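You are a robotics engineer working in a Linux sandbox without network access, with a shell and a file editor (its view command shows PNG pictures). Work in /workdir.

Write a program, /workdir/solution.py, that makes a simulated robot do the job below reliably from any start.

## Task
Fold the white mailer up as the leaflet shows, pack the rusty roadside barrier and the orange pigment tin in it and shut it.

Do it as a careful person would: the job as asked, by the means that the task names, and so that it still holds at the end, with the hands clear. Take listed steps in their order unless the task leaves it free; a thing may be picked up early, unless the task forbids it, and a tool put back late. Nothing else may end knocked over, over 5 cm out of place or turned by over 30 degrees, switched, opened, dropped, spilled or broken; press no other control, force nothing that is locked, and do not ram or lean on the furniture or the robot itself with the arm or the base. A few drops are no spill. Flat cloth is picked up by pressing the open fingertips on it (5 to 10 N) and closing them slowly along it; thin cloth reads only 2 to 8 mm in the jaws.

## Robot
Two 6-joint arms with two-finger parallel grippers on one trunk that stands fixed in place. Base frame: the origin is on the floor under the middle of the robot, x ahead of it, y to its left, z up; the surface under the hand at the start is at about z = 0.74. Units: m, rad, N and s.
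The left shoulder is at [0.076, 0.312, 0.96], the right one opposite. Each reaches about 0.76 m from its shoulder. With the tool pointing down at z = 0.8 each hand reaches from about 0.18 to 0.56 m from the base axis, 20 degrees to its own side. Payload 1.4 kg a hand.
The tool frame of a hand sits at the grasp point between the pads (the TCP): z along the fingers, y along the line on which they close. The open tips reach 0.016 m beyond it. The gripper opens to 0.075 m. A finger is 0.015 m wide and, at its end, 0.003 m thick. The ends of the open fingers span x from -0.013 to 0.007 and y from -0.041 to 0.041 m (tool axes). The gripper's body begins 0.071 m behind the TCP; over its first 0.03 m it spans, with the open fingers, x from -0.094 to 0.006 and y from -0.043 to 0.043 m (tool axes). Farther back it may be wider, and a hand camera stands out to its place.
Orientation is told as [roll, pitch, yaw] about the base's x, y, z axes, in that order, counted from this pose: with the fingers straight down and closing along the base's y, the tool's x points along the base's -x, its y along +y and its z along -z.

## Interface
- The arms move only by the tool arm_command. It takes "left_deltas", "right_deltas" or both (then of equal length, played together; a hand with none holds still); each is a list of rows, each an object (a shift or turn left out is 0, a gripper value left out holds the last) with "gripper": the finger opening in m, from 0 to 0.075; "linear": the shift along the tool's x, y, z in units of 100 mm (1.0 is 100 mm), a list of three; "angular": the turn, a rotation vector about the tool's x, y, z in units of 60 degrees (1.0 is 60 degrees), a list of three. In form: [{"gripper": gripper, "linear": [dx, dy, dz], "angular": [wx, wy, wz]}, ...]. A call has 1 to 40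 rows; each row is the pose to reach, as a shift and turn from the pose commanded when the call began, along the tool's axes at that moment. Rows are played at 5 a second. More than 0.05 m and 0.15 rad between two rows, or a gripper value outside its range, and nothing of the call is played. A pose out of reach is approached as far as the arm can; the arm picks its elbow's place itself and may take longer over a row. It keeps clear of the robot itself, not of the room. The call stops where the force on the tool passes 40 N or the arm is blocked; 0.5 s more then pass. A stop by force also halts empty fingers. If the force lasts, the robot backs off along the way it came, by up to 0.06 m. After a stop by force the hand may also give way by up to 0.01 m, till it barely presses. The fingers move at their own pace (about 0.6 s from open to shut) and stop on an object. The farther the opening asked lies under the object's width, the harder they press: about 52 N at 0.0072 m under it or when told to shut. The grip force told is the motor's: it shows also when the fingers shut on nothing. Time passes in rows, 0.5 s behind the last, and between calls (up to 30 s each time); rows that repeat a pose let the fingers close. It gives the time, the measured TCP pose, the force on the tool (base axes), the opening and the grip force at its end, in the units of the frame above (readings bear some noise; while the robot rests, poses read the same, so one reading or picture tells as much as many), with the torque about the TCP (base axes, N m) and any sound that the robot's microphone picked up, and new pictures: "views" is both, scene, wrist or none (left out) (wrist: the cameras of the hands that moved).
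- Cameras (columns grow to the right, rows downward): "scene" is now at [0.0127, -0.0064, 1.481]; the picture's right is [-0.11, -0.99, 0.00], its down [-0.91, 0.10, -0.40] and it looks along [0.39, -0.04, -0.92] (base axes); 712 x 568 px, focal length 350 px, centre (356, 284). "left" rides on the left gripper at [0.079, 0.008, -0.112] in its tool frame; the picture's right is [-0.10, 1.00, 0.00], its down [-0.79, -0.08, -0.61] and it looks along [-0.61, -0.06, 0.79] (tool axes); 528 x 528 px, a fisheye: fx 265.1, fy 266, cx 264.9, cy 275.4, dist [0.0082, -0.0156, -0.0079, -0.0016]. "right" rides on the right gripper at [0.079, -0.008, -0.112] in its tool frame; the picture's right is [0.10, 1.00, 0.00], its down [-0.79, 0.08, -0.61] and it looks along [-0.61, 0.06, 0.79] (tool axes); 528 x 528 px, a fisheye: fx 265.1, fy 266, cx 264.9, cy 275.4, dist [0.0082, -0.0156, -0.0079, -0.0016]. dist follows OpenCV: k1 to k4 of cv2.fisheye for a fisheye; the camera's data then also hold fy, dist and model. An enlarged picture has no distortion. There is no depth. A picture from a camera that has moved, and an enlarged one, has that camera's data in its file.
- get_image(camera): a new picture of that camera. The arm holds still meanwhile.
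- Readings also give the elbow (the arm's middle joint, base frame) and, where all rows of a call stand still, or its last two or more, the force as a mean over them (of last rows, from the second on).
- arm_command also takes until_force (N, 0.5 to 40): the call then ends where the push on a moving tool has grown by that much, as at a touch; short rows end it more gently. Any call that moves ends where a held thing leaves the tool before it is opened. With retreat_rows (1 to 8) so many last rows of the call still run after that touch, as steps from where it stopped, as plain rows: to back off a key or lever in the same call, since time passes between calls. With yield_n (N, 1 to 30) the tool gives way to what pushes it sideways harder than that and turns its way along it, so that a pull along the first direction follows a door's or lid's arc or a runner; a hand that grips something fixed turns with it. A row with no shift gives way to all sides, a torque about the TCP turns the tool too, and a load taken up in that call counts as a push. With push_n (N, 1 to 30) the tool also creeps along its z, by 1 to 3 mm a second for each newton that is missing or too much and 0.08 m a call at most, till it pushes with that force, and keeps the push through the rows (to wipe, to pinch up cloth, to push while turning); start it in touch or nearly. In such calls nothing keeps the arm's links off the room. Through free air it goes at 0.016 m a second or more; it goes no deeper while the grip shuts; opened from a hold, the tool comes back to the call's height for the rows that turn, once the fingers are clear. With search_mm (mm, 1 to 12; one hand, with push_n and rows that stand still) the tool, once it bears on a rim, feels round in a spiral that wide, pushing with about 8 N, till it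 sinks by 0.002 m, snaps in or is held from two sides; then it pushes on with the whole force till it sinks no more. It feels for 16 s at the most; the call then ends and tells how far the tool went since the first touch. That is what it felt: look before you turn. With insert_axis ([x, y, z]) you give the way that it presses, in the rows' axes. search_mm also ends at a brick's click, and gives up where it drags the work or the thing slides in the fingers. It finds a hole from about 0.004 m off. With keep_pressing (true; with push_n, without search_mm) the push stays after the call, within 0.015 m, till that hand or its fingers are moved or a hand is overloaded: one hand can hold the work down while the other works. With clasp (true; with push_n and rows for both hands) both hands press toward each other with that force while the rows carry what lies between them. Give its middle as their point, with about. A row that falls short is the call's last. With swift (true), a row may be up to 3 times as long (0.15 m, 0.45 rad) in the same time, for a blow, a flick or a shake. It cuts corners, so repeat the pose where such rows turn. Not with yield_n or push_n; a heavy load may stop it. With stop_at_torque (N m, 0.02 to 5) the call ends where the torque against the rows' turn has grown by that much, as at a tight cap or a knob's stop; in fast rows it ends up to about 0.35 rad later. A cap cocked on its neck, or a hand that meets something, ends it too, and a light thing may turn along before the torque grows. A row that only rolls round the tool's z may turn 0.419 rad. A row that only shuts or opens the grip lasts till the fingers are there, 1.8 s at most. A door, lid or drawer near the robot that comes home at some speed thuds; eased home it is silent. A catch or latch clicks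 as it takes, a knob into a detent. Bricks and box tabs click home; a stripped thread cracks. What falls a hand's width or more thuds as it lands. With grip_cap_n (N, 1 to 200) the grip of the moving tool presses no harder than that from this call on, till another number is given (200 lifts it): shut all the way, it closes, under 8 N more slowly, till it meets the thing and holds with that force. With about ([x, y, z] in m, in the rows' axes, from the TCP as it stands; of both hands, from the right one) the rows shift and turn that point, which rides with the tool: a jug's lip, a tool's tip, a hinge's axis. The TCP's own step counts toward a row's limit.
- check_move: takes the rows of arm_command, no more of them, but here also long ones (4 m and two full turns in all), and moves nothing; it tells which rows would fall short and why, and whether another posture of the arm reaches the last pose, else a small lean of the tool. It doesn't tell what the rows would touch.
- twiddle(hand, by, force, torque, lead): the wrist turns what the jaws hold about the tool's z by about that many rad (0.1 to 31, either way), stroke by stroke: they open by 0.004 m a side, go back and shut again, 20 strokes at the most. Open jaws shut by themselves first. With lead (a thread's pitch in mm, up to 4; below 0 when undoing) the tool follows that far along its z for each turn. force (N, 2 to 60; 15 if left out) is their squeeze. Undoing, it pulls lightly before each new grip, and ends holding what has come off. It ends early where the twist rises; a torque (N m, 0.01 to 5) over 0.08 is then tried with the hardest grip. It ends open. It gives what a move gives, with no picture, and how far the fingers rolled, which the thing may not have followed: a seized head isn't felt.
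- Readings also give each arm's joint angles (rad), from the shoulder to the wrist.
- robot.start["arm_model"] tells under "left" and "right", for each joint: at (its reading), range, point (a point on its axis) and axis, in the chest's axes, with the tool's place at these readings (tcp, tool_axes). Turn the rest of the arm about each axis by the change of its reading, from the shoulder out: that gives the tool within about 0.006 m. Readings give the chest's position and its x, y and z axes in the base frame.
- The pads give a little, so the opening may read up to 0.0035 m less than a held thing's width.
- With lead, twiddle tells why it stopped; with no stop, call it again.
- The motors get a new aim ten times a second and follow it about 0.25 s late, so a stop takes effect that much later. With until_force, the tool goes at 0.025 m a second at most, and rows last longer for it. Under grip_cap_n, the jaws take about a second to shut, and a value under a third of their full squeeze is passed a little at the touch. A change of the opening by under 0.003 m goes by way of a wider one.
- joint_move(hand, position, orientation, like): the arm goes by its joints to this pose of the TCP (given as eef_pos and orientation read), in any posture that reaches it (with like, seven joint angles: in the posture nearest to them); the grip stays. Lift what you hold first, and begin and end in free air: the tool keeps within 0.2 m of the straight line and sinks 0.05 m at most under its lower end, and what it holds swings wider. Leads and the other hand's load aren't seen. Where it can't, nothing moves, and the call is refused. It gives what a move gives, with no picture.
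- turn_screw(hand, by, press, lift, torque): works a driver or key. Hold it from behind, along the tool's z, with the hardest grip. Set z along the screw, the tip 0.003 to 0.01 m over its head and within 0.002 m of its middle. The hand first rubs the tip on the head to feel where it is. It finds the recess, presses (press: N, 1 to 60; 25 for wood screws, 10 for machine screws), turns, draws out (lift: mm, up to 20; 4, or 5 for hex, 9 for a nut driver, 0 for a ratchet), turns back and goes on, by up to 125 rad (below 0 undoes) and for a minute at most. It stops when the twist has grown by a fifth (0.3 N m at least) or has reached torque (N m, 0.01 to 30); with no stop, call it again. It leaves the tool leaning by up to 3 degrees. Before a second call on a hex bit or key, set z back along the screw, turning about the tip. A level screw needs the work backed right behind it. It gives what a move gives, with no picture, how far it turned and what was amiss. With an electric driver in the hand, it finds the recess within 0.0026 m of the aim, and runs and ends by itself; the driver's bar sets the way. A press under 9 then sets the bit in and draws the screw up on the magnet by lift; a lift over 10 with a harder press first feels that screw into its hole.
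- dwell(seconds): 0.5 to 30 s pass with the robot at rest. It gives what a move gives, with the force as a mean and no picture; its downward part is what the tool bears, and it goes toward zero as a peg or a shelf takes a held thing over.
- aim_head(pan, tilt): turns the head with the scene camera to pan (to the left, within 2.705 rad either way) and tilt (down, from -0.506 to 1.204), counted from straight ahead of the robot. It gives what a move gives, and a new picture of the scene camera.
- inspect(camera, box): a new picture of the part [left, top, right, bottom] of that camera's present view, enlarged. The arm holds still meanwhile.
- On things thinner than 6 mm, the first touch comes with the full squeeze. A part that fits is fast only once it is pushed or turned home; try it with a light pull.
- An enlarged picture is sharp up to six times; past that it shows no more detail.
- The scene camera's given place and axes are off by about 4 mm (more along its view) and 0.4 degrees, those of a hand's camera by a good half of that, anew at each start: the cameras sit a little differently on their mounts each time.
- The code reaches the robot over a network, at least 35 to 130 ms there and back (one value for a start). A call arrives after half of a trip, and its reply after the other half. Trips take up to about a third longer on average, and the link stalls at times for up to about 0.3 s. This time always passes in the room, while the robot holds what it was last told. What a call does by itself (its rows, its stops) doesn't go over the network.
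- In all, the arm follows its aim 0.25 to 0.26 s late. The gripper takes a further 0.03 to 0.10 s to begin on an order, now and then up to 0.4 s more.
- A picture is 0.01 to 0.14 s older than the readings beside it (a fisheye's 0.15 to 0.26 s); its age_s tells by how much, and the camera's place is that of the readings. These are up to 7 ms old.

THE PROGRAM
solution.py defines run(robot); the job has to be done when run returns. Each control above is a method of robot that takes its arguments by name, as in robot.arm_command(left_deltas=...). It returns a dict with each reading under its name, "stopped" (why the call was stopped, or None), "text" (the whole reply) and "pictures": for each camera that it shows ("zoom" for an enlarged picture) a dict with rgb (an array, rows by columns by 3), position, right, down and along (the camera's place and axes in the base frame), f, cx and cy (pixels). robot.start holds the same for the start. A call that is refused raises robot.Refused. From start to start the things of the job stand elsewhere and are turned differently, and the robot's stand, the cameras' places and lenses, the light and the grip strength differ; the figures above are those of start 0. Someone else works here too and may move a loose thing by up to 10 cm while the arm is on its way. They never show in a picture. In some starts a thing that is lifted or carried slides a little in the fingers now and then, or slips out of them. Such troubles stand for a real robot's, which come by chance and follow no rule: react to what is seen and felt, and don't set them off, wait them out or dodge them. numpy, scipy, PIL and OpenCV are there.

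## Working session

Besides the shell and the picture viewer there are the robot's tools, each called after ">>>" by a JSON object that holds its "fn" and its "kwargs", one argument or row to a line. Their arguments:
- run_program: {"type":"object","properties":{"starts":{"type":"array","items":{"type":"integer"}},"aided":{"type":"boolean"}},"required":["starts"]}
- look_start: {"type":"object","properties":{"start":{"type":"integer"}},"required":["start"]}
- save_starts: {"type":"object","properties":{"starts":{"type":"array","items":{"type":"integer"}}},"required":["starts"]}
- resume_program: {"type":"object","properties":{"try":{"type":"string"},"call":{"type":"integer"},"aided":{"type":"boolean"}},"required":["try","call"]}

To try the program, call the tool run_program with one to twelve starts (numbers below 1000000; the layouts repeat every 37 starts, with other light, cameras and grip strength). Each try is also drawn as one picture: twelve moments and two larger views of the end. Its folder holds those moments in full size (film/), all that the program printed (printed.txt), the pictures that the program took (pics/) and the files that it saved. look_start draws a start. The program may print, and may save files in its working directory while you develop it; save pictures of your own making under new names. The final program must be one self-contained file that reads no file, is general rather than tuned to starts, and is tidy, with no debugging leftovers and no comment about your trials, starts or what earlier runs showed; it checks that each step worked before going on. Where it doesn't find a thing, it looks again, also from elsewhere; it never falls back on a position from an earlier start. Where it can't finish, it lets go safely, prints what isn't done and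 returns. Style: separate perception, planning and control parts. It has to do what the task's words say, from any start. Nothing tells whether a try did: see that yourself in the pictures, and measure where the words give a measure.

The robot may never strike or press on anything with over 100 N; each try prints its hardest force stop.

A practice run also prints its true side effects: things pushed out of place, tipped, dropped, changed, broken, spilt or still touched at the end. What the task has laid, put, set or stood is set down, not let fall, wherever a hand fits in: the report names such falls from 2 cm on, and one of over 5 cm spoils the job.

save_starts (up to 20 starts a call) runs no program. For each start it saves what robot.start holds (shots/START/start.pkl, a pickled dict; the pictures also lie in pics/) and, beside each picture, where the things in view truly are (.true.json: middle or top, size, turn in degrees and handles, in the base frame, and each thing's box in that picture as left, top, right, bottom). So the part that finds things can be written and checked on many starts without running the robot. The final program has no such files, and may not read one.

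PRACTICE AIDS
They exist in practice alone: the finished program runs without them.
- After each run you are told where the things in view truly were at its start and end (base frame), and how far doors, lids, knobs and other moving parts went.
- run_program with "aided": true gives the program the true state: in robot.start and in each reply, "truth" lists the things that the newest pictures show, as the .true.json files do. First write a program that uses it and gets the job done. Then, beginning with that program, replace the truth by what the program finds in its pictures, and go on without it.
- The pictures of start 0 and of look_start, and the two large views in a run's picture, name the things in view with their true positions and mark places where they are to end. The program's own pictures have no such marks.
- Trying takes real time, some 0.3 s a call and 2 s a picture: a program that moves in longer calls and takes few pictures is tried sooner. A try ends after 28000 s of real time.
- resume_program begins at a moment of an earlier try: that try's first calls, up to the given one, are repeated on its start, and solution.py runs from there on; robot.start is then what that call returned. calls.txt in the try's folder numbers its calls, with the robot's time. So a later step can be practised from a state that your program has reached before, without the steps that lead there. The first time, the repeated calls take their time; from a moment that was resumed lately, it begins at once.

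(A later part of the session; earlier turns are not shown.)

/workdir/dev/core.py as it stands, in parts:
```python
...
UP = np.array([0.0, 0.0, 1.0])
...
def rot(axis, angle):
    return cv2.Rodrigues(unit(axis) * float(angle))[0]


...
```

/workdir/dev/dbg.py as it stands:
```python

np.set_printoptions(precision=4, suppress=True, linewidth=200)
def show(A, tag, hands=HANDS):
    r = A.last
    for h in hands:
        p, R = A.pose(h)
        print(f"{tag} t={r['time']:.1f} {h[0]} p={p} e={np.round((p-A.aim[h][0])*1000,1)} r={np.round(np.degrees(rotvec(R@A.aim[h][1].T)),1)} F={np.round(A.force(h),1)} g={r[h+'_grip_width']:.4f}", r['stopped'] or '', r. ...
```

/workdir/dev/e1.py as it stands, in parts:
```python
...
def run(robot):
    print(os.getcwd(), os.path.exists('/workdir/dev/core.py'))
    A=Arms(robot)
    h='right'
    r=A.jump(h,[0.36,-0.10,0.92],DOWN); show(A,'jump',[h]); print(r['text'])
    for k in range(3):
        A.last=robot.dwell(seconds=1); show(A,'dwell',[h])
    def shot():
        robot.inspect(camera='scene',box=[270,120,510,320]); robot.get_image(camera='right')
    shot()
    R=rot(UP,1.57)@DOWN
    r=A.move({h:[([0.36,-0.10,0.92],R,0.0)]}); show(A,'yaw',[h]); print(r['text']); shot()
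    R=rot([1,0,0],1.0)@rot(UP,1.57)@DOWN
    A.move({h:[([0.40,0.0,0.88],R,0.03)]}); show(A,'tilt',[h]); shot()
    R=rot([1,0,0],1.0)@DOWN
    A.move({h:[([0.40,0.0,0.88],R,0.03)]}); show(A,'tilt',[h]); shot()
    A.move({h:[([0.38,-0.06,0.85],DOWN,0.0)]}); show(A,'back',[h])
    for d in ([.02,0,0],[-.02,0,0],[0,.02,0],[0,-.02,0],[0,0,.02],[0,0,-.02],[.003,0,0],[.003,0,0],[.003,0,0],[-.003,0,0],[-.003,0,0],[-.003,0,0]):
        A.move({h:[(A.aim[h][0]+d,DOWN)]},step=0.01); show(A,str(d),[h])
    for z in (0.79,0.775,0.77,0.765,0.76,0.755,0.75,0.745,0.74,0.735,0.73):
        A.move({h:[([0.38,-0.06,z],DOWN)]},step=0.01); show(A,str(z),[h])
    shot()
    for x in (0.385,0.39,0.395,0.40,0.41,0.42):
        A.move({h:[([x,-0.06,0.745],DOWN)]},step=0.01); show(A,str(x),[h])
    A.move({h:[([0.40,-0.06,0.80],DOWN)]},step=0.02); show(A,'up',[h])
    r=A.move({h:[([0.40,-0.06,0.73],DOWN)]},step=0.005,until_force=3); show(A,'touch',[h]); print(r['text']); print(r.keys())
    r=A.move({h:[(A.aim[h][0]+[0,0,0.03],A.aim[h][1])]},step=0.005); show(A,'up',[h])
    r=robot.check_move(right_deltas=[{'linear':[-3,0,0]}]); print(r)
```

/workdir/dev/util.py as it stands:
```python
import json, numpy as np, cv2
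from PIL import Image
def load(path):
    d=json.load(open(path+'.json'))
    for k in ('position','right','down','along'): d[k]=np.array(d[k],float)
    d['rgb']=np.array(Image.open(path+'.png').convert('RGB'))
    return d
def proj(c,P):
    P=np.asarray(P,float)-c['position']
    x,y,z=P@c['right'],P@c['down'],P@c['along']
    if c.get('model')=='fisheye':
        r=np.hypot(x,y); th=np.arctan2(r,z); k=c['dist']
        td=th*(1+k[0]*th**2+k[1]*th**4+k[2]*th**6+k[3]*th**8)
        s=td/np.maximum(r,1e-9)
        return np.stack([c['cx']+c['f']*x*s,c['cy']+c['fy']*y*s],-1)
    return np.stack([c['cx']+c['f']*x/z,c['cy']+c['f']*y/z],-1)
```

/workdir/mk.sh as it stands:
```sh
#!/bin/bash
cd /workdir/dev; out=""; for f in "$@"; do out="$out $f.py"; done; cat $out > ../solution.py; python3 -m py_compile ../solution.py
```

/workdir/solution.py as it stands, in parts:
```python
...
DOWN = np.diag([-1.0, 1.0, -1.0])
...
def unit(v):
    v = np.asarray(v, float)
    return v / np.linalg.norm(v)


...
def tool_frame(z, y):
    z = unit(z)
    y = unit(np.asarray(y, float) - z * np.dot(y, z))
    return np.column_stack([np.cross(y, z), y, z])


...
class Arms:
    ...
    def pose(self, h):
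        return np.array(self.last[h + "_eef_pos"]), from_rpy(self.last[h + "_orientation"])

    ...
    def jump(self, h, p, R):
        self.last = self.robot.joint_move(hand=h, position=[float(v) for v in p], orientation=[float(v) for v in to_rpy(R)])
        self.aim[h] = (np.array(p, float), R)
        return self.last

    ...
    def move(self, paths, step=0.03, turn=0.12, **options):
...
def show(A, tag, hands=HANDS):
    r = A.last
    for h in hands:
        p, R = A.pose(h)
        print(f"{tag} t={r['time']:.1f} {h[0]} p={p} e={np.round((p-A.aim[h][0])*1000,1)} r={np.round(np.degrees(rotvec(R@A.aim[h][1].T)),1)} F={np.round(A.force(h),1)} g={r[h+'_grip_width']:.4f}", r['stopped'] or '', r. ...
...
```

```bash
cd /workdir; d=$(ls -d runs/* | tail -1); echo $d; cat $d/printed.txt | cut -c1-600 | head -60; ls $d/pics
```

```text
runs/003_start0
/workdir/runs/003_start0 True
jump t=1.6 r p=[ 0.3622 -0.099   0.9229] e=[2.2 1.  2.9] r=[ 0.6 -0.7  0.1] F=[ 0.9 -0.1 -0.2] g=0.0751  
time: 1.6
left_eef_pos: [0.3185, 0.5321, 0.9515]
left_orientation: [0.014, 0.0, 0.003]
left_force: [0.5, 0.2, -0.4]
left_wrist_torque: [-0.04, 0.04, 0.01]
left_grip_width: 0.0751
left_finger_force: 0.2
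left_joint angles: [-0.649, 0.419, 0.0, 1.429, 1.285, 1.583, -0.646]
left_elbow: [0.1609, 0.377, 1.2011]
right_eef_pos: [0.3622, -0.099, 0.9229]
right_orientation: [0.01, -0.012, 0.002]
right_force: [0.9, -0.1, -0.2]
right_wrist_torque: [0.09, 0.0, 0.04]
right_grip_width: 0.0751
right_finger_force: 0.2
right_joint angles: [0.524, 0.496, 0.0, 1.428, 1.201, 1.567, 0.524]
right_elbow: [0.186, -0.227, 1.1921]
chest position: [0.0, 0.0001, 0.9599]
chest axes: [[1.0, 0.0001, 0.0], [-0.0001, 1.0, 0.0], [0.0, 0.0, 1.0]]
head pan, tilt: [-0.11, 1.164]
dwell t=3.2 r p=[ 0.3612 -0.0985  0.9224] e=[1.2 1.5 2.4] r=[ 0.6 -0.6  0.2] F=[0.3 0.1 0.9] g=0.0751  
dwell t=4.9 r p=[ 0.3612 -0.0985  0.9224] e=[1.2 1.5 2.4] r=[ 0.6 -0.6  0.2] F=[ 0.4 -0.2  0.2] g=0.0751  
dwell t=6.5 r p=[ 0.3611 -0.0985  0.9223] e=[1.1 1.5 2.3] r=[ 0.6 -0.6  0.2] F=[-0.1 -0.2  0.6] g=0.0751  
yaw t=10.2 r p=[ 0.3612 -0.0999  0.9181] e=[ 1.2  0.1 -1.9] r=[-0.4  0.3 -0.5] F=[2.5 2.7 1.1] g=0.0000  
time: 10.2
left_eef_pos: [0.3187, 0.5319, 0.9515]
left_orientation: [0.014, 0.0, 0.003]
left_force: [-0.3, -1.1, -0.2]
left_wrist_torque: [0.02, 0.0, 0.01]
left_grip_width: 0.0751
left_finger_force: 0.0
left_joint angles: [-0.649, 0.419, 0.0, 1.429, 1.285, 1.583, -0.646]
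left_elbow: [0.1609, 0.377, 1.2011]
right_eef_pos: [0.3612, -0.0999, 0.9181]
right_orientation: [0.005, 0.007, 1.561]
right_force: [2.5, 2.7, 1.1]
right_wrist_torque: [0.01, -0.02, -0.04]
right_grip_width: 0.0
right_finger_force: 40.2
right_joint angles: [0.681, 0.475, 0.0, 1.484, 1.194, 1.573, -0.88]
right_elbow: [0.1691, -0.2121, 1.195]
right joints allow a turn about the tool's z of: [3.142, -1.047]
chest position: [0.0, -0.0, 0.9599]
chest axes: [[1.0, 0.0, 0.0], [0.0, 1.0, 0.0], [0.0, 0.0, 1.0]]
head pan, tilt: [-0.11, 1.164]
tilt t=12.9 r p=[0.4008 0.0007 0.8828] e=[0.8 0.7 2.8] r=[-0.3 -0.4 -0. ] F=[0.4 1.1 1.9] g=0.0299  
tilt t=16.6 r p=[0.4003 0.0008 0.8814] e=[0.3 0.8 1.4] r=[-0.2 -0.5  0.3] F=[-3.6 -1.8  1.5] g=0.0299  
back t=19.3 r p=[ 0.3802 -0.0611  0.8515] e=[ 0.2 -1.1  1.5] r=[0.3 0.  0.2] F=[-4.5 -2.8 -1.5] g=0.0000  
[0.02, 0, 0] t=20.4 r p=[ 0.3976 -0.0583  0.8505] e=[-2.4  1.7  0.5] r=[0.4 0.  0.1] F=[-4.  -2.5 -1.1] g=0.0000  
[-0.02, 0, 0] t=21.4 r p=[ 0.3803 -0.0608  0.849 ] e=[ 0.3 -0.8 -1. ] r=[0.1 0.5 0.1] F=[ 7.1  4.6 -0.6] g=0.0000  
[0, 0.02, 0] t=22.4 r p=[ 0.3797 -0.041   0.8518] e=[-0.3 -1.   1.8] r=[0.4 0.  0.1] F=[-2.  -2.8 -0.1] g=0.0000  
[0, -0.02, 0] t=23.4 r p=[ 0.3781 -0.0585  0.848 ] e=[-1.9  1.5 -2. ] r=[-0.   0.6  0.1] F=[ 3.9  3.1 -0.9] g=0.0000  
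[0, 0, 0.02] t=24.5 r p=[ 0.3776 -0.059   0.8663] e=[-2.4  1.  -3.7] r=[-0.   0.6  0.1] F=[-0.8 -0.4 -1.5] g=0.0000  
[0, 0, -0.02] t=25.5 r p=[ 0.3796 -0.0578  0.8538] e=[-0.4  2.2  3.8] r=[ 0.5 -0.1  0.1] F=[0.1 1.9 2.4] g=0.0000  
[0.003, 0, 0] t=26.3 r p=[ 0.3809 -0.0588  0.8507] e=[-2.1  1.2  0.7] r=[0.2 0.3 0.1] F=[-5.1 -3.5 -0.5] g=0.0000  
[0.003, 0, 0] t=27.2 r p=[ 0.3848 -0.0579  0.852 ] e=[-1.2  2.1  2. ] r=[0.4 0.  0. ] F=[-3.5 -1.3  0.5] g=0.0000  
[0.003, 0, 0] t=28.0 r p=[ 0.3881 -0.0586  0.8511] e=[-0.9  1.4  1.1] r=[0.3 0.  0. ] F=[-4.  -2.1 -0.3] g=0.0000  
[-0.003, 0, 0] t=28.8 r p=[ 0.3859 -0.0593  0.8495] e=[-0.1  0.7 -0.5] r=[0.2 0.3 0.1] F=[2.2 2.1 0.4] g=0.0000  
000_left.json
000_left.png
000_right.json
000_right.png
000_scene.json
000_scene.png
006_zoom.json
006_zoom.png
007_right.json
007_right.png
009_zoom.json
009_zoom.png
010_right.json
010_right.png
013_zoom.json
013_zoom.png
014_right.json
014_right.png
016_zoom.json
016_zoom.png
017_right.json
017_right.png
047_zoom.json
047_zoom.png
048_right.json
048_right.png
```

```bash
cd /workdir; d=runs/003_start0; sed -n 61,84p $d/printed.txt | cut -c1-200; cat > dev/mont.py <<'EOF'
import sys,glob
from PIL import Image, ImageDraw
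# usage: mont.py out cols width files...
out,cols,w=sys.argv[1],int(sys.argv[2]),int(sys.argv[3]); fs=sys.argv[4:]
ims=[]
for f in fs:
    im=Image.open(f).convert('RGB'); h=int(w*0.8)
    s=min(w/im.width,h/im.height); im=im.resize((int(im.width*s),int(im.height*s)),Image.LANCZOS)
    ImageDraw.Draw(im).text((3,3),f.split('/')[-1],fill=(255,255,0)); ims.append(im)
M=Image.new('RGB',(w*cols,h*((len(ims)+cols-1)//cols)))
for k,im in enumerate(ims): M.paste(im,((k%cols)*w,(k//cols)*h))
M.save(out)
EOF
python3 dev/mont.py pics/m.png 3 560 $d/pics/*zoom.png $d/pics/048_right.png
```

```text
[-0.003, 0, 0] t=29.7 r p=[ 0.3827 -0.0596  0.8482] e=[-0.3  0.4 -1.8] r=[-0.   0.5  0.2] F=[7.8 4.6 0.2] g=0.0000  
[-0.003, 0, 0] t=30.5 r p=[ 0.3796 -0.0612  0.8488] e=[-0.4 -1.2 -1.2] r=[-0.   0.6  0.1] F=[ 8.   3.8 -0.9] g=0.0000  
0.79 t=32.3 r p=[ 0.3812 -0.0598  0.7926] e=[1.2 0.2 2.6] r=[0.4 0.  0.1] F=[-3.6 -2.5  1.2] g=0.0000  
0.775 t=33.4 r p=[ 0.3817 -0.0591  0.779 ] e=[1.7 0.9 4. ] r=[ 0.4 -0.1  0.1] F=[ 0.6 -0.2  1.8] g=0.0000  
0.77 t=34.2 r p=[ 0.3814 -0.0595  0.7741] e=[1.4 0.5 4.1] r=[0.4 0.  0.1] F=[ 0.8 -0.7  1.2] g=0.0000  
0.765 t=35.0 r p=[ 0.3816 -0.0586  0.7691] e=[1.6 1.4 4.1] r=[ 0.4 -0.1  0.1] F=[-0.3  0.2  0.5] g=0.0000  
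0.76 t=35.9 r p=[ 0.3808 -0.0586  0.763 ] e=[0.8 1.4 3. ] r=[0.4 0.  0.1] F=[-2.8 -1.9  2.4] g=0.0000  
0.755 t=36.7 r p=[ 0.3811 -0.0592  0.7584] e=[1.1 0.8 3.4] r=[0.4 0.  0.1] F=[0.7 1.3 1.9] g=0.0000  
0.75 t=37.5 r p=[ 0.3815 -0.0591  0.7564] e=[1.5 0.9 6.4] r=[ 0.4 -0.1  0. ] F=[ 0.  -0.6  3.8] g=0.0000  
0.745 t=38.3 r p=[ 0.3815 -0.059   0.7563] e=[ 1.5  1.  11.3] r=[ 0.4 -0.1  0. ] F=[-0.9 -0.1  4.7] g=0.0000  
0.74 t=39.2 r p=[ 0.3814 -0.0588  0.7562] e=[ 1.4  1.2 16.2] r=[ 0.4 -0.1  0. ] F=[-0.1 -0.9  7.7] g=0.0000  
0.735 t=40.0 r p=[ 0.3814 -0.0589  0.7561] e=[ 1.4  1.1 21.1] r=[ 0.4 -0.1  0. ] F=[-2.2 -1.4  9.7] g=0.0000  
0.73 t=40.8 r p=[ 0.3813 -0.0588  0.7559] e=[ 1.3  1.2 25.9] r=[ 0.4 -0.1  0. ] F=[-2.9 -2.4 12. ] g=0.0000  
0.385 t=42.1 r p=[ 0.3856 -0.0579  0.7565] e=[ 0.6  2.1 11.5] r=[ 0.7 -0.3  0. ] F=[-5.3 -3.4  4.6] g=0.0000  
0.39 t=43.0 r p=[ 0.3862 -0.0581  0.7566] e=[-3.8  1.9 11.6] r=[0.4 0.6 0.1] F=[-3.8 -2.1  5. ] g=0.0000  
0.395 t=43.8 r p=[ 0.3867 -0.0582  0.7566] e=[-8.3  1.8 11.6] r=[0.2 1.6 0.2] F=[-5.2 -1.3  5.2] g=0.0000  
0.4 t=44.6 r p=[ 0.3872 -0.0582  0.7566] e=[-12.8   1.8  11.6] r=[0.2 2.5 0.4] F=[-4.6 -1.5  5.1] g=0.0000  
0.41 t=45.5 r p=[ 0.3883 -0.0583  0.7569] e=[-21.7   1.7  11.9] r=[-0.   4.3  0.5] F=[-8.5 -1.8  5.2] g=0.0000  
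0.42 t=46.3 r p=[ 0.3904 -0.0582  0.7574] e=[-29.6   1.8  12.4] r=[-0.3  6.2  0.5] F=[-11.6  -4.2   5.6] g=0.0000  
up t=47.5 r p=[ 0.4    -0.0576  0.7977] e=[ 0.   2.4 -2.3] r=[0.6 0.3 0.3] F=[ 7.6  5.3 -2.3] g=0.0000  
touch t=49.0 r p=[ 0.3997 -0.0588  0.7919] e=[0. 0. 0.] r=[0. 0. 0.] F=[-0.6 -1.  -0.2] g=0.0000 stopped in row 4 (right hand): the force on the tool changed by as much as was asked; the commanded pos
time: 49.0
left_eef_pos: [0.3187, 0.532, 0.9515]
left_orientation: [0.014, 0.0, 0.003]
```

View /workdir/pics/m.png

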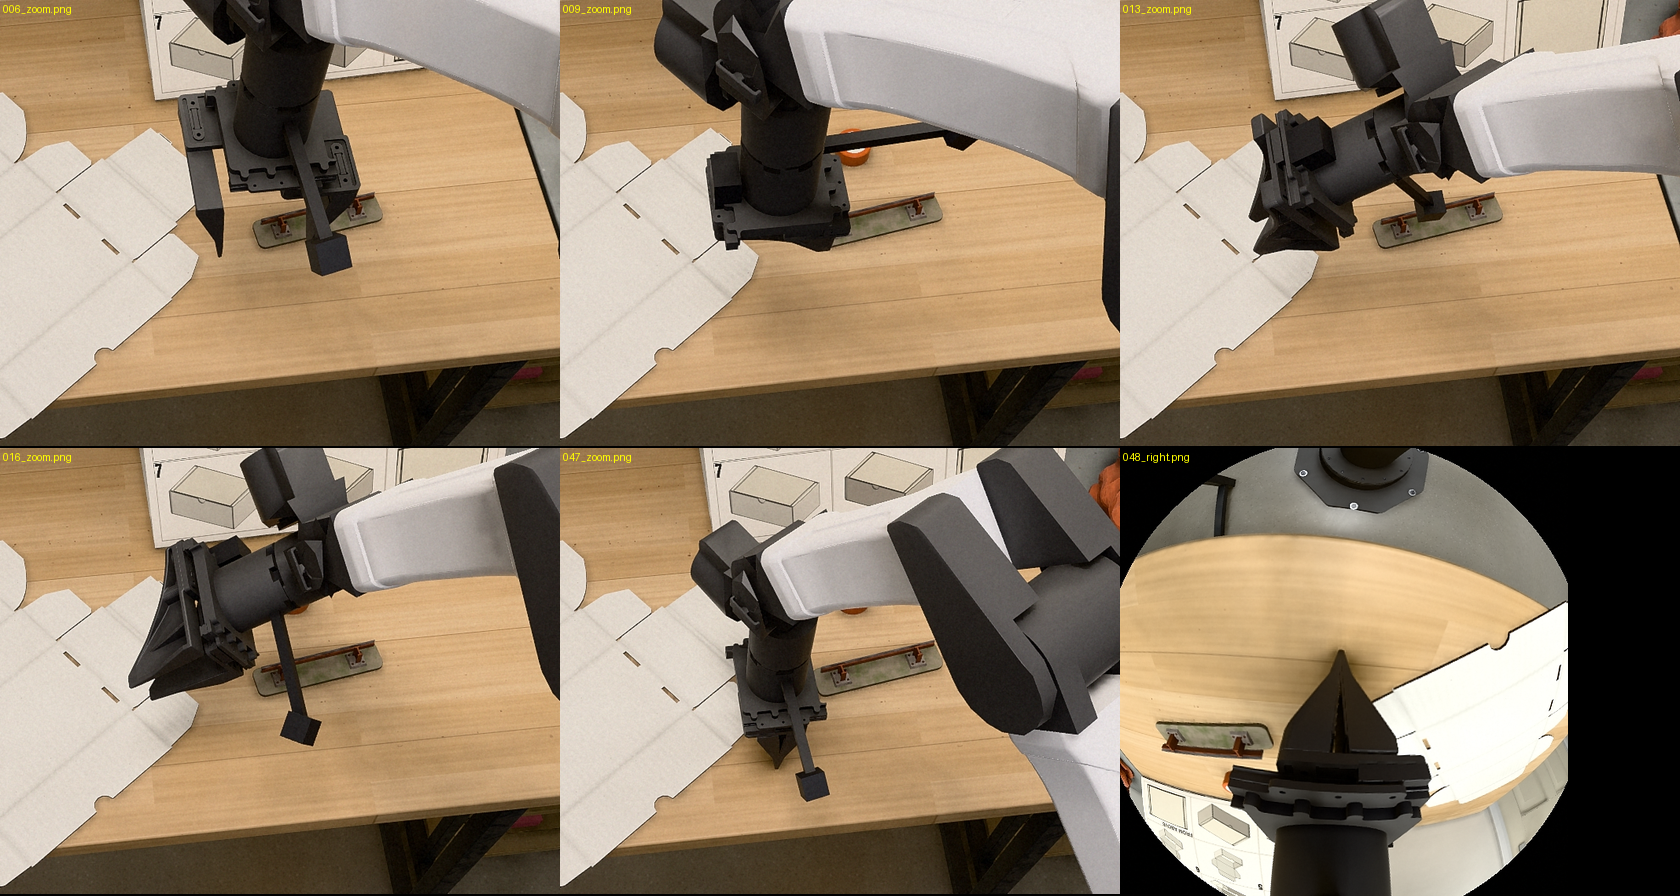

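```bash
cd /workdir
cat > dev/e2.py <<'EOF'
import pickle
def run(robot):
    A=Arms(robot)
    h='right'
    cam=robot.start['pictures']['scene']
    p=np.array([0.30,0.05,1.0]); v=unit(p-cam['position'])
    z=unit(np.cross(np.cross(v,[0,1,0]),v))
    out=[]
    A.jump(h,[0.33,-0.1,0.98],DOWN)
    for y,g in ((np.cross(z,v),0.075),(np.cross(z,v),0.0),(v,0.0),(-v,0.0),(-np.cross(z,v),0.075),(-np.cross(z,v),0.0)):
        R=tool_frame(z,y)
        try: A.jump(h,p,R)
        except robot.Refused as e: print(e); continue
        A.move({h:[(p,R,g)]*5}); show(A,'x',[h])
        c=p-R[:,2]*0.06-cam['position']; u=cam['cx']+cam['f']*(c@cam['right'])/(c@cam['along']); w=cam['cy']+cam['f']*(c@cam['down'])/(c@cam['along'])
        r=robot.inspect(camera='scene',box=[int(u-90),int(w-72),int(u+90),int(w+72)])
        out.append((A.pose(h),r['pictures']['zoom']))
    pickle.dump(out,open('o.pkl','wb'))
EOF
./mk.sh core dbg e2; python3 -c "import mujoco"; which gcc g++ cc clang
```

```text
which: no gcc in (/usr/local/sbin:/usr/local/bin:/usr/sbin:/usr/bin:/sbin:/bin)
which: no g++ in (/usr/local/sbin:/usr/local/bin:/usr/sbin:/usr/bin:/sbin:/bin)
which: no cc in (/usr/local/sbin:/usr/local/bin:/usr/sbin:/usr/bin:/sbin:/bin)
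which: no clang in (/usr/local/sbin:/usr/local/bin:/usr/sbin:/usr/bin:/sbin:/bin)
```

>>> {"fn": "run_program", "kwargs": {
  "starts": [0]
}}

```text
start 0: the program ran to its end; ended at 12 s after 13 calls; force stops 0; side effects: none; picture: runs/004_start0/film.png
truly, at the start (base frame, m): white mailer middle [0.445, 0.142, 0.741], turned -52.0 degrees; rusty roadside barrier middle [0.484, -0.181, 0.752], turned 99.0 degrees; white mailer inside top [0.448, 0.144, 0.743], turned -52.0 degrees; orange pigment tin middle [0.58, -0.167, 0.749], turned 85.0 degrees; green rag middle [0.427, -0.524, 0.761], its own corners [[0.432, -0.464, 0.742], [0.345, -0.499, 0.742], [0.502, -0.503, 0.764], [0.529, -0.512, 0.741]], 24% lying open; white mailer left inner wall middle [0.32, 0.301, 0.741], turned to 0.0 degrees (shut 90.0, open 0.0); white mailer left wall top middle [0.342, 0.273, 0.741], turned to 0.0 degrees (shut 90.0, open 0.0); white mailer left back ear middle [0.442, 0.295, 0.741], turned to 0.0 degrees (shut 90.0, open 0.0); white mailer left lid wing middle [0.523, 0.345, 0.741], turned to 0.0 degrees (shut 90.0, open 0.0); white mailer left outer wall middle [0.364, 0.245, 0.741], turned to 0.0 degrees (shut 90.0, open 0.0); orange t-shirt middle [0.672, -0.572, 0.784], its own corners (two of the hem, then the upper outer ends) [[0.578, -0.581, 0.743], [0.682, -0.553, 0.742], [0.591, -0.701, 0.752], [0.603, -0.513, 0.741]], the middle of its top edge [0.782, -0.605, 0.745], 12% lying open; white mailer left front ear middle [0.296, 0.181, 0.741], turned to -0.0 degrees (shut 90.0, open 0.0); white mailer lid middle [0.592, 0.257, 0.741], turned to -0.0 degrees (shut 90.0, open 0.0); white mailer back wall middle [0.519, 0.2, 0.741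], turned to -0.0 degrees (shut 90.0, open 0.0)
truly, at the end (base frame, m): white mailer middle [0.445, 0.142, 0.741], turned -52.0 degrees; rusty roadside barrier middle [0.484, -0.181, 0.752], turned 99.0 degrees; white mailer inside top [0.448, 0.144, 0.743], turned -52.0 degrees; orange pigment tin middle [0.58, -0.167, 0.749], turned 85.0 degrees; white mailer front wall middle [0.371, 0.084, 0.741], turned to 0.0 degrees (shut 90.0, open 0.0); white mailer left front ear middle [0.296, 0.181, 0.741], turned to -0.0 degrees (shut 90.0, open 0.0); white mailer right front ear middle [0.448, -0.012, 0.741], turned to -0.0 degrees (shut 90.0, open 0.0); white mailer left inner wall middle [0.32, 0.301, 0.741], turned to 0.0 degrees (shut 90.0, open 0.0); white mailer left outer wall middle [0.364, 0.245, 0.741], turned to 0.0 degrees (shut 90.0, open 0.0); white mailer left wall top middle [0.342, 0.273, 0.741], turned to 0.0 degrees (shut 90.0, open 0.0); white mailer left back ear middle [0.442, 0.295, 0.741], turned to 0.0 degrees (shut 90.0, open 0.0); white mailer left lid wing middle [0.523, 0.345, 0.741], turned to 0.0 degrees (shut 90.0, open 0.0); white mailer right outer wall middle [0.526, 0.039, 0.741], turned to 0.0 degrees (shut 90.0, open 0.0); white mailer right wall top middle [0.548, 0.01, 0.741], turned to 0.0 degrees (shut 90.0, open 0.0); white mailer back wall middle [0.519, 0.2, 0.741], turned to -0.0 degrees (shut 90.0, open 0.0); white mailer right inner wall middle [0.57, -0.017, 0.741], turned to 0.0 degrees (shut 90.0, open 0.0)
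truly, parts that move: white mailer left inner wall turns from 90 (shut) to 0 (open) degrees: 0 at the start, 0 to 0 on the way, 0 at the end; white mailer left wall top turns from 90 (shut) to 0 (open) degrees: 0 at the start, 0 to 0 on the way, 0 at the end; white mailer left back ear turns from 90 (shut) to 0 (open) degrees: 0 at the start, 0 to 0 on the way, 0 at the end; white mailer left lid wing turns from 90 (shut) to 0 (open) degrees: 0 at the start, 0 to 0 on the way, 0 at the end; white mailer left outer wall turns from 90 (shut) to 0 (open) degrees: 0 at the start, 0 to 0 on the way, 0 at the end; white mailer left front ear turns from 90 (shut) to 0 (open) degrees: -0 at the start, -0 to -0 on the way, -0 at the end; white mailer lid turns from 90 (shut) to 0 (open) degrees: -0 at the start, -0 to -0 on the way, -0 at the end; white mailer back wall turns from 90 (shut) to 0 (open) degrees: -0 at the start, -0 to -0 on the way, -0 at the end
x t=5.0 r p=[0.3021 0.0492 0.9987] e=[ 2.1 -0.8 -1.3] r=[-0.2  0.6 -0.5] F=[ 1.1  0.5 -0.7] g=0.0751  
x t=8.2 r p=[0.3011 0.0497 1.    ] e=[ 1.1 -0.3  0. ] r=[ 0.   0.1 -0.2] F=[ 0.3 -0.1  1. ] g=0.0000  
it found no way there; nothing moved
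x t=11.5 r p=[0.2984 0.0502 1.0007] e=[-1.6  0.2  0.7] r=[-0.1  0.1 -0.2] F=[-2.7 -1.1  1. ] g=0.0000  
it found no way there; nothing moved
it found no way there; nothing moved
```

```bash
cd /workdir; d=$(ls -d runs/* | tail -1); cat $d/printed.txt | cut -c1-300; cat > dev/fing.py <<EOF
import sys,pickle; sys.path.insert(0,'/workdir/dev')
from util import *
o=pickle.load(open('$d/o.pkl','rb'))
ims=[]
for (p,R),c in o:
    v=p-c['position']; ax=0 if abs(v@R[:,1])>abs(v@R[:,0]) else 1
    S=3; a=np.arange(-110,100,1/S); z=np.arange(-170,30,1/S); Aa,Z=np.meshgrid(a,z)
    P=p+Aa[...,None]*R[:,ax]/1000+Z[...,None]*R[:,2]/1000
    uv=proj(c,P).astype(np.float32); im=cv2.remap(c['rgb'],uv[...,0],uv[...,1],cv2.INTER_CUBIC)
    im=(255*(im/255.)**0.6).astype(np.uint8)
    for x in range(-100,100,20): cv2.line(im,((x+110)*S,585),((x+110)*S,600),(255,0,0)); cv2.putText(im,'xy'[ax]+str(x),((x+110)*S,583),0,.35,(255,0,0))
    for x in range(-160,30,20): cv2.line(im,(0,(x+170)*S),(15,(x+170)*S),(255,0,0)); cv2.putText(im,str(x),(16,(x+170)*S),0,.35,(255,0,0))
    ims.append(im)
while len(ims)<6: ims.append(0*ims[0])
Image.fromarray(np.vstack([np.hstack(ims[:3]),np.hstack(ims[3:6])])).save('/workdir/pics/m.png')
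EOF
python3 dev/fing.py
```

```text
x t=5.0 r p=[0.3021 0.0492 0.9987] e=[ 2.1 -0.8 -1.3] r=[-0.2  0.6 -0.5] F=[ 1.1  0.5 -0.7] g=0.0751  
x t=8.2 r p=[0.3011 0.0497 1.    ] e=[ 1.1 -0.3  0. ] r=[ 0.   0.1 -0.2] F=[ 0.3 -0.1  1. ] g=0.0000  
it found no way there; nothing moved
x t=11.5 r p=[0.2984 0.0502 1.0007] e=[-1.6  0.2  0.7] r=[-0.1  0.1 -0.2] F=[-2.7 -1.1  1. ] g=0.0000  
it found no way there; nothing moved
it found no way there; nothing moved
```

View /workdir/pics/m.png

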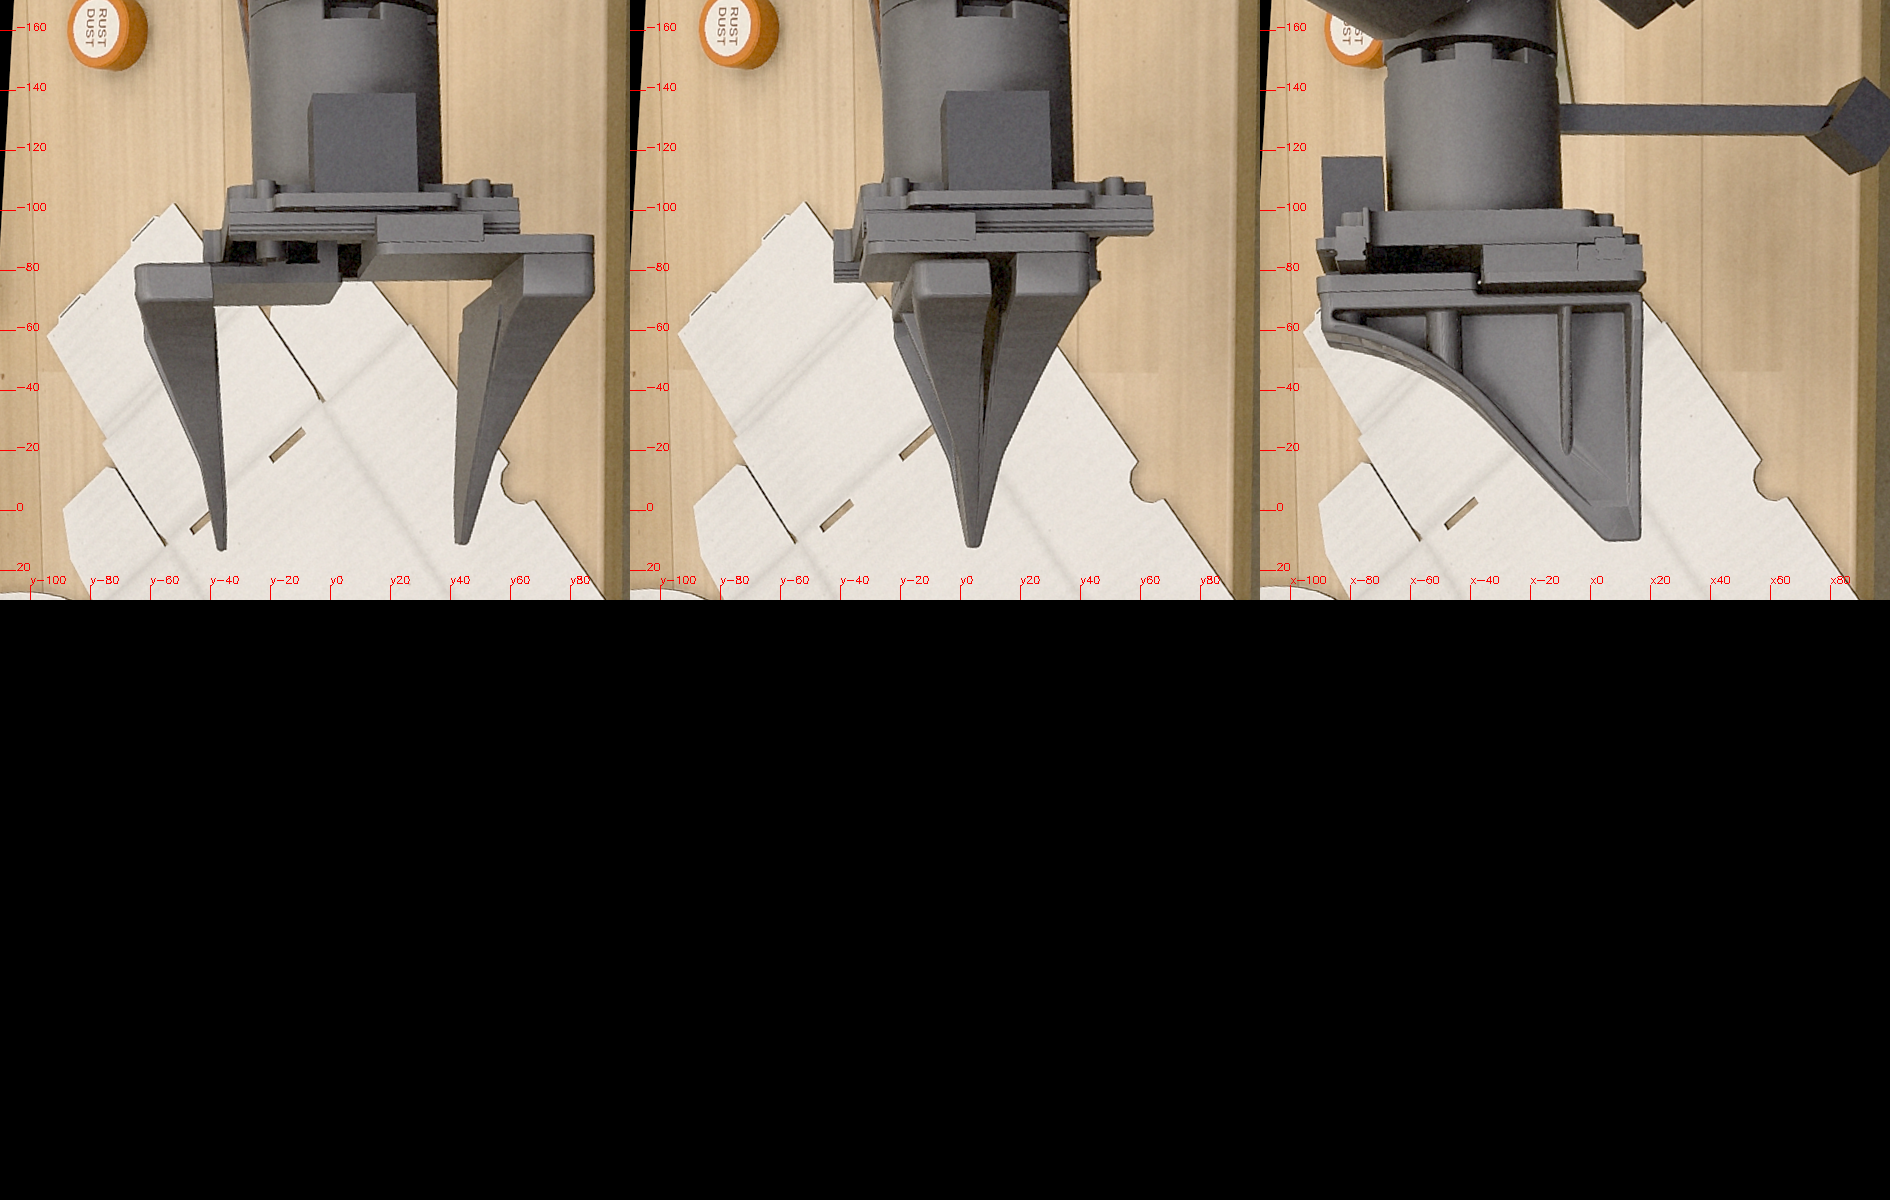

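```bash
cd /workdir && cat >> dev/dbg.py <<'EOF'

def angles(r):
    return ' '.join(f"{t['name'][13:].replace('left ','L').replace('right ','R').replace(' ','')}={t['now']:.0f}" for t in r.get('truth',[]) if 'now' in t and abs(t['now'])>0.4)
def boxpose(r):
    for t in r.get('truth',[]):
        if t['name']=='white mailer': return t['centre'],t['yaw'],t['tilt']
class Fr:
    def __init__(s,c,yaw):
        s.o=np.array([c[0],c[1],0.74]); s.R=rot(UP,np.radians(yaw))
    def p(s,x,y,z): return s.o+s.R@np.array([x,y,z])/1000
    def v(s,x,y,z): return s.R@np.array([x,y,z],float)
def zoom(A,P,size=110):
    cam=A.robot.start['pictures']['scene'] if not hasattr(A,'cam') else A.cam
    c=P-cam['position']; u=cam['cx']+cam['f']*(c@cam['right'])/(c@cam['along']); w=cam['cy']+cam['f']*(c@cam['down'])/(c@cam['along'])
    return A.robot.inspect(camera='scene',box=[int(u-size),int(w-size*.8),int(u+size),int(w+size*.8)])
def at(P,R,tip,g):
    return (P-R@np.array(tip)/1000,R,g)
EOF
cat > dev/e3.py <<'EOF'
def run(robot):
    A=Arms(robot); A.cam=robot.start['pictures']['scene']
    c,yaw,_=boxpose(robot.start); B=Fr(c,yaw)
    RL=tool_frame(B.v(0.35,-0.1,-1),B.v(-1,0,0))
    TIP=(0,0,16)
    A.jump('left',*at(B.p(-35,30,120),RL,TIP,0)[:2])
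    A.move({'left':[at(B.p(-35,30,30),RL,TIP,0.0),at(B.p(-35,30,-30),RL,TIP,0.0)]},step=0.015); show(A,'hold',['left'])
    RR=tool_frame(B.v(0,1,-1),B.v(0,-1,0))
    print(RR)
    g=0.04; F=(0,g*500,16)
    A.jump('right',*at(B.p(45,-140,100),RR,F,g)[:2])
    def go(x,y,z,tag,pic=True):
        A.move({'right':[at(B.p(x,y,z),RR,F,g)]},step=0.008); show(A,tag,['right'])
        p,R=A.pose('right'); print('   tip',np.round(B.R.T@(p+R@np.array(F)/1000-B.o)*1000,1),angles(A.last),boxpose(A.last))
        if pic:
            r=zoom(A,B.p(20,-60,20),70); print('   ',angles(r),boxpose(r))
    go(45,-145,20,'above'); robot.get_image(camera='right')
    go(45,-145,-6,'down')
    go(45,-105,-6,'push')
    go(45,-100,5,'lift'); robot.get_image(camera='right')
    go(45,-95,15,'lift')
    go(45,-90,25,'lift')
    go(45,-80,35,'lift')
    go(45,-60,42,'90')
    go(45,-120,42,'back')
    go(45,-120,20,'low',False)
    go(45,-80,35,'in',False)
    go(45,-35,42,'120')
    go(45,-120,42,'back')
    A.last=robot.dwell(seconds=10); r=zoom(A,B.p(20,-60,20),70); print('   ',angles(r),boxpose(r))
    go(45,-10,38,'140')
    go(45,-120,42,'back')
    A.last=robot.dwell(seconds=10); r=zoom(A,B.p(20,-60,20),70); print('   ',angles(r),boxpose(r))
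EOF
./mk.sh core dbg e3; cat > last.sh <<'EOF'
#!/bin/bash
cd /workdir; d=$(ls -d runs/* | tail -1); echo $d; cut -c1-${1:-220} $d/printed.txt
EOF
chmod +x last.sh
```

```text
(no output)
```

>>> {"fn": "run_program", "kwargs": {
  "starts": [0],
  "aided": true
}}

```text
start 0: the program ran to its end; ended at 58 s after 37 calls; force stops 1, the hardest at 40 N; side effects: order box is still touched; picture: runs/005_start0/film.png
truly, at the start (base frame, m): white mailer middle [0.445, 0.142, 0.741], turned -52.0 degrees; rusty roadside barrier middle [0.484, -0.181, 0.752], turned 99.0 degrees; white mailer inside top [0.448, 0.144, 0.743], turned -52.0 degrees; orange pigment tin middle [0.58, -0.167, 0.749], turned 85.0 degrees; green rag middle [0.427, -0.524, 0.761], its own corners [[0.432, -0.464, 0.742], [0.345, -0.499, 0.742], [0.502, -0.503, 0.764], [0.529, -0.512, 0.741]], 24% lying open; white mailer left inner wall middle [0.32, 0.301, 0.741], turned to 0.0 degrees (shut 90.0, open 0.0); white mailer left wall top middle [0.342, 0.273, 0.741], turned to 0.0 degrees (shut 90.0, open 0.0); white mailer left back ear middle [0.442, 0.295, 0.741], turned to 0.0 degrees (shut 90.0, open 0.0); white mailer left lid wing middle [0.523, 0.345, 0.741], turned to 0.0 degrees (shut 90.0, open 0.0); white mailer left outer wall middle [0.364, 0.245, 0.741], turned to 0.0 degrees (shut 90.0, open 0.0); orange t-shirt middle [0.672, -0.572, 0.784], its own corners (two of the hem, then the upper outer ends) [[0.578, -0.581, 0.743], [0.682, -0.553, 0.742], [0.591, -0.701, 0.752], [0.603, -0.513, 0.741]], the middle of its top edge [0.782, -0.605, 0.745], 12% lying open; white mailer left front ear middle [0.296, 0.181, 0.741], turned to -0.0 degrees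 (shut 90.0, open 0.0); white mailer lid middle [0.592, 0.257, 0.741], turned to -0.0 degrees (shut 90.0, open 0.0); white mailer back wall middle [0.519, 0.2, 0.741], turned to -0.0 degrees (shut 90.0, open 0.0)
truly, at the end (base frame, m): white mailer middle [0.447, 0.14, 0.741], turned -52.0 degrees; rusty roadside barrier middle [0.484, -0.181, 0.752], turned 99.0 degrees; white mailer inside top [0.45, 0.142, 0.743], turned -52.0 degrees; orange pigment tin middle [0.58, -0.167, 0.749], turned 85.0 degrees; white mailer back wall middle [0.521, 0.198, 0.741], turned to 0.0 degrees (shut 90.0, open 0.0); white mailer front wall middle [0.373, 0.082, 0.742], turned to 0.0 degrees (shut 90.0, open 0.0); white mailer left outer wall middle [0.366, 0.243, 0.742], turned to 0.0 degrees (shut 90.0, open 0.0); white mailer left back ear middle [0.444, 0.293, 0.742], turned to 0.0 degrees (shut 90.0, open 0.0); white mailer right front ear middle [0.45, -0.014, 0.742], turned to -0.0 degrees (shut 90.0, open 0.0); white mailer left wall top middle [0.344, 0.271, 0.742], turned to -0.0 degrees (shut 90.0, open 0.0); white mailer left front ear middle [0.299, 0.179, 0.742], turned to -0.0 degrees (shut 90.0, open 0.0); white mailer lid middle [0.594, 0.255, 0.741], turned to -0.0 degrees (shut 90.0, open 0.0); white mailer left inner wall middle [0.322, 0.298, 0.742], turned to -0.0 degrees (shut 90.0, open 0.0); white mailer right outer wall middle [0.528, 0.037, 0.741], turned to 0.0 degrees (shut 90.0, open 0.0); white mailer left lid wing middle [0.526, 0.343, 0.741], turned to 0.0 degrees (shut 90.0, open 0.0); white mailer right back ear middle [0.596, 0.101, 0.741], turned to 0.0 degrees (shut 90.0, open 0.0)
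truly, parts that move: white mailer left inner wall turns from 90 (shut) to 0 (open) degrees: 0 at the start, 0 to 0 on the way, -0 at the end; white mailer left wall top turns from 90 (shut) to 0 (open) degrees: 0 at the start, 0 to 0 on the way, -0 at the end; white mailer left back ear turns from 90 (shut) to 0 (open) degrees: 0 at the start, 0 to 0 on the way, 0 at the end; white mailer left lid wing turns from 90 (shut) to 0 (open) degrees: 0 at the start, 0 to 0 on the way, 0 at the end; white mailer left outer wall turns from 90 (shut) to 0 (open) degrees: 0 at the start, 0 to 0 on the way, 0 at the end; white mailer left front ear turns from 90 (shut) to 0 (open) degrees: -0 at the start, -0 to -0 on the way, -0 at the end; white mailer lid turns from 90 (shut) to 0 (open) degrees: -0 at the start, -0 to -0 on the way, -0 at the end; white mailer back wall turns from 90 (shut) to 0 (open) degrees: -0 at the start, -0 to -0 on the way, 0 at the end
, 0.741], -52.0, 0)
lift t=13.6 r p=[0.3952 0.0462 0.7711] e=[-0.9 -0.5  0.6] r=[ 0.2 -0.3 -0.1] F=[-2.4 -1.3 -2.9] g=0.0400  
   tip [  44.9 -100.9    5.6]  ([0.447, 0.14, 0.741], -52.0, 0)
     ([0.447, 0.14, 0.741], -52.0, 0)
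lift t=14.9 r p=[0.3979 0.0473 0.7744] e=[-2.2 -2.5 -6.1] r=[-0.5  0.4  0.1] F=[-0.3  0.  -1.5] g=0.0400  
   tip [ 45.7 -98.5   9. ]  ([0.447, 0.14, 0.741], -52.0, 0)
     ([0.447, 0.14, 0.741], -52.0, 0)
lift t=16.1 r p=[0.4017 0.0504 0.7856] e=[-2.3 -2.5 -4.9] r=[-0.4  0.3  0.1] F=[-1.4 -0.2 -1.7] g=0.0400  
   tip [ 45.6 -93.6  20.2]  ([0.447, 0.14, 0.741], -52.0, 0)
     ([0.447, 0.14, 0.741], -52.0, 0)
lift t=17.3 r p=[0.4096 0.0565 0.7949] e=[-2.3 -2.5 -5.6] r=[-0.5  0.3  0.1] F=[-0.3 -0.4 -2.4] g=0.0400  
   tip [ 45.7 -83.6  29.5]  ([0.447, 0.14, 0.741], -52.0, 0)
     ([0.447, 0.14, 0.741], -52.0, 0)
90 t=18.6 r p=[0.4265 0.0705 0.808 ] e=[-1.2 -0.8  0.5] r=[ 0.1 -0.1  0.2] F=[-5.7 -5.5  2.5] g=0.0400  
   tip [ 45.  -61.4  42.5]  ([0.447, 0.14, 0.741], -52.0, 0)
     ([0.447, 0.14, 0.741], -52.0, 0)
back t=21.0 r p=[0.3813 0.0326 0.8036] e=[ 0.9 -1.8 -3.9] r=[-0.6  0.5  0.3] F=[ 2.5  2.  -1.5] g=0.0400  
   tip [  47.1 -120.7   38.2]  ([0.447, 0.14, 0.741], -52.0, 0)
     ([0.447, 0.14, 0.741], -52.0, 0)
low t=22.4 r p=[0.3807 0.0336 0.7862] e=[ 0.3 -0.8  0.7] r=[-0.2  0.1  0.4] F=[-0.8 -3.3  2.4] g=0.0400  
   tip [  45.9 -120.3   20.8]  ([0.447, 0.14, 0.741], -52.0, 0)
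in t=24.2 r p=[0.4105 0.0583 0.8004] e=[-1.4 -0.7 -0.1] r=[ 0.1 -0.1  0.1] F=[-2.3 -1.3  1.4] g=0.0400  
   tip [ 44.7 -81.5  34.9]  ([0.447, 0.14, 0.741], -52.0, 0)
120 t=26.1 r p=[0.4465 0.0862 0.8078] e=[-0.9 -0.5  0.3] r=[ 0.1 -0.2  0.1] F=[-3.  -3.4  0.4] g=0.0400  
   tip [ 44.9 -35.9  42.3]  ([0.447, 0.14, 0.741], -52.0, 0)
     ([0.447, 0.14, 0.741], -52.0, 0)
back t=29.0 r p=[0.3808 0.033  0.8035] e=[ 0.4 -1.4 -4. ] r=[-0.6  0.4  0.4] F=[ 2.1  1.3 -2. ] g=0.0400  
   tip [  46.5 -120.8   38.1]  ([0.447, 0.14, 0.741], -52.0, 0)
     ([0.447, 0.14, 0.741], -52.0, 0)
     ([0.447, 0.14, 0.741], -52.0, 0)
140 t=43.4 r p=[0.4657 0.1023 0.8039] e=[-1.4  0.2  0.4] r=[-0.1 -0.1  0.2] F=[-5.8 -5.5  2.4] g=0.0400  
   tip [ 44.1 -11.   38.4]  ([0.447, 0.14, 0.741], -52.0, 0)
     ([0.447, 0.14, 0.741], -52.0, 0)
back t=46.9 r p=[0.3807 0.0331 0.8031] e=[ 0.3 -1.3 -4.4] r=[-0.6  0.5  0.4] F=[ 4.2  3.6 -1.6] g=0.0400  
   tip [  46.3 -120.9   37.7]  ([0.447, 0.14, 0.741], -52.0, 0)
     ([0.447, 0.14, 0.741], -52.0, 0)
     ([0.447, 0.14, 0.741], -52.0, 0)
```

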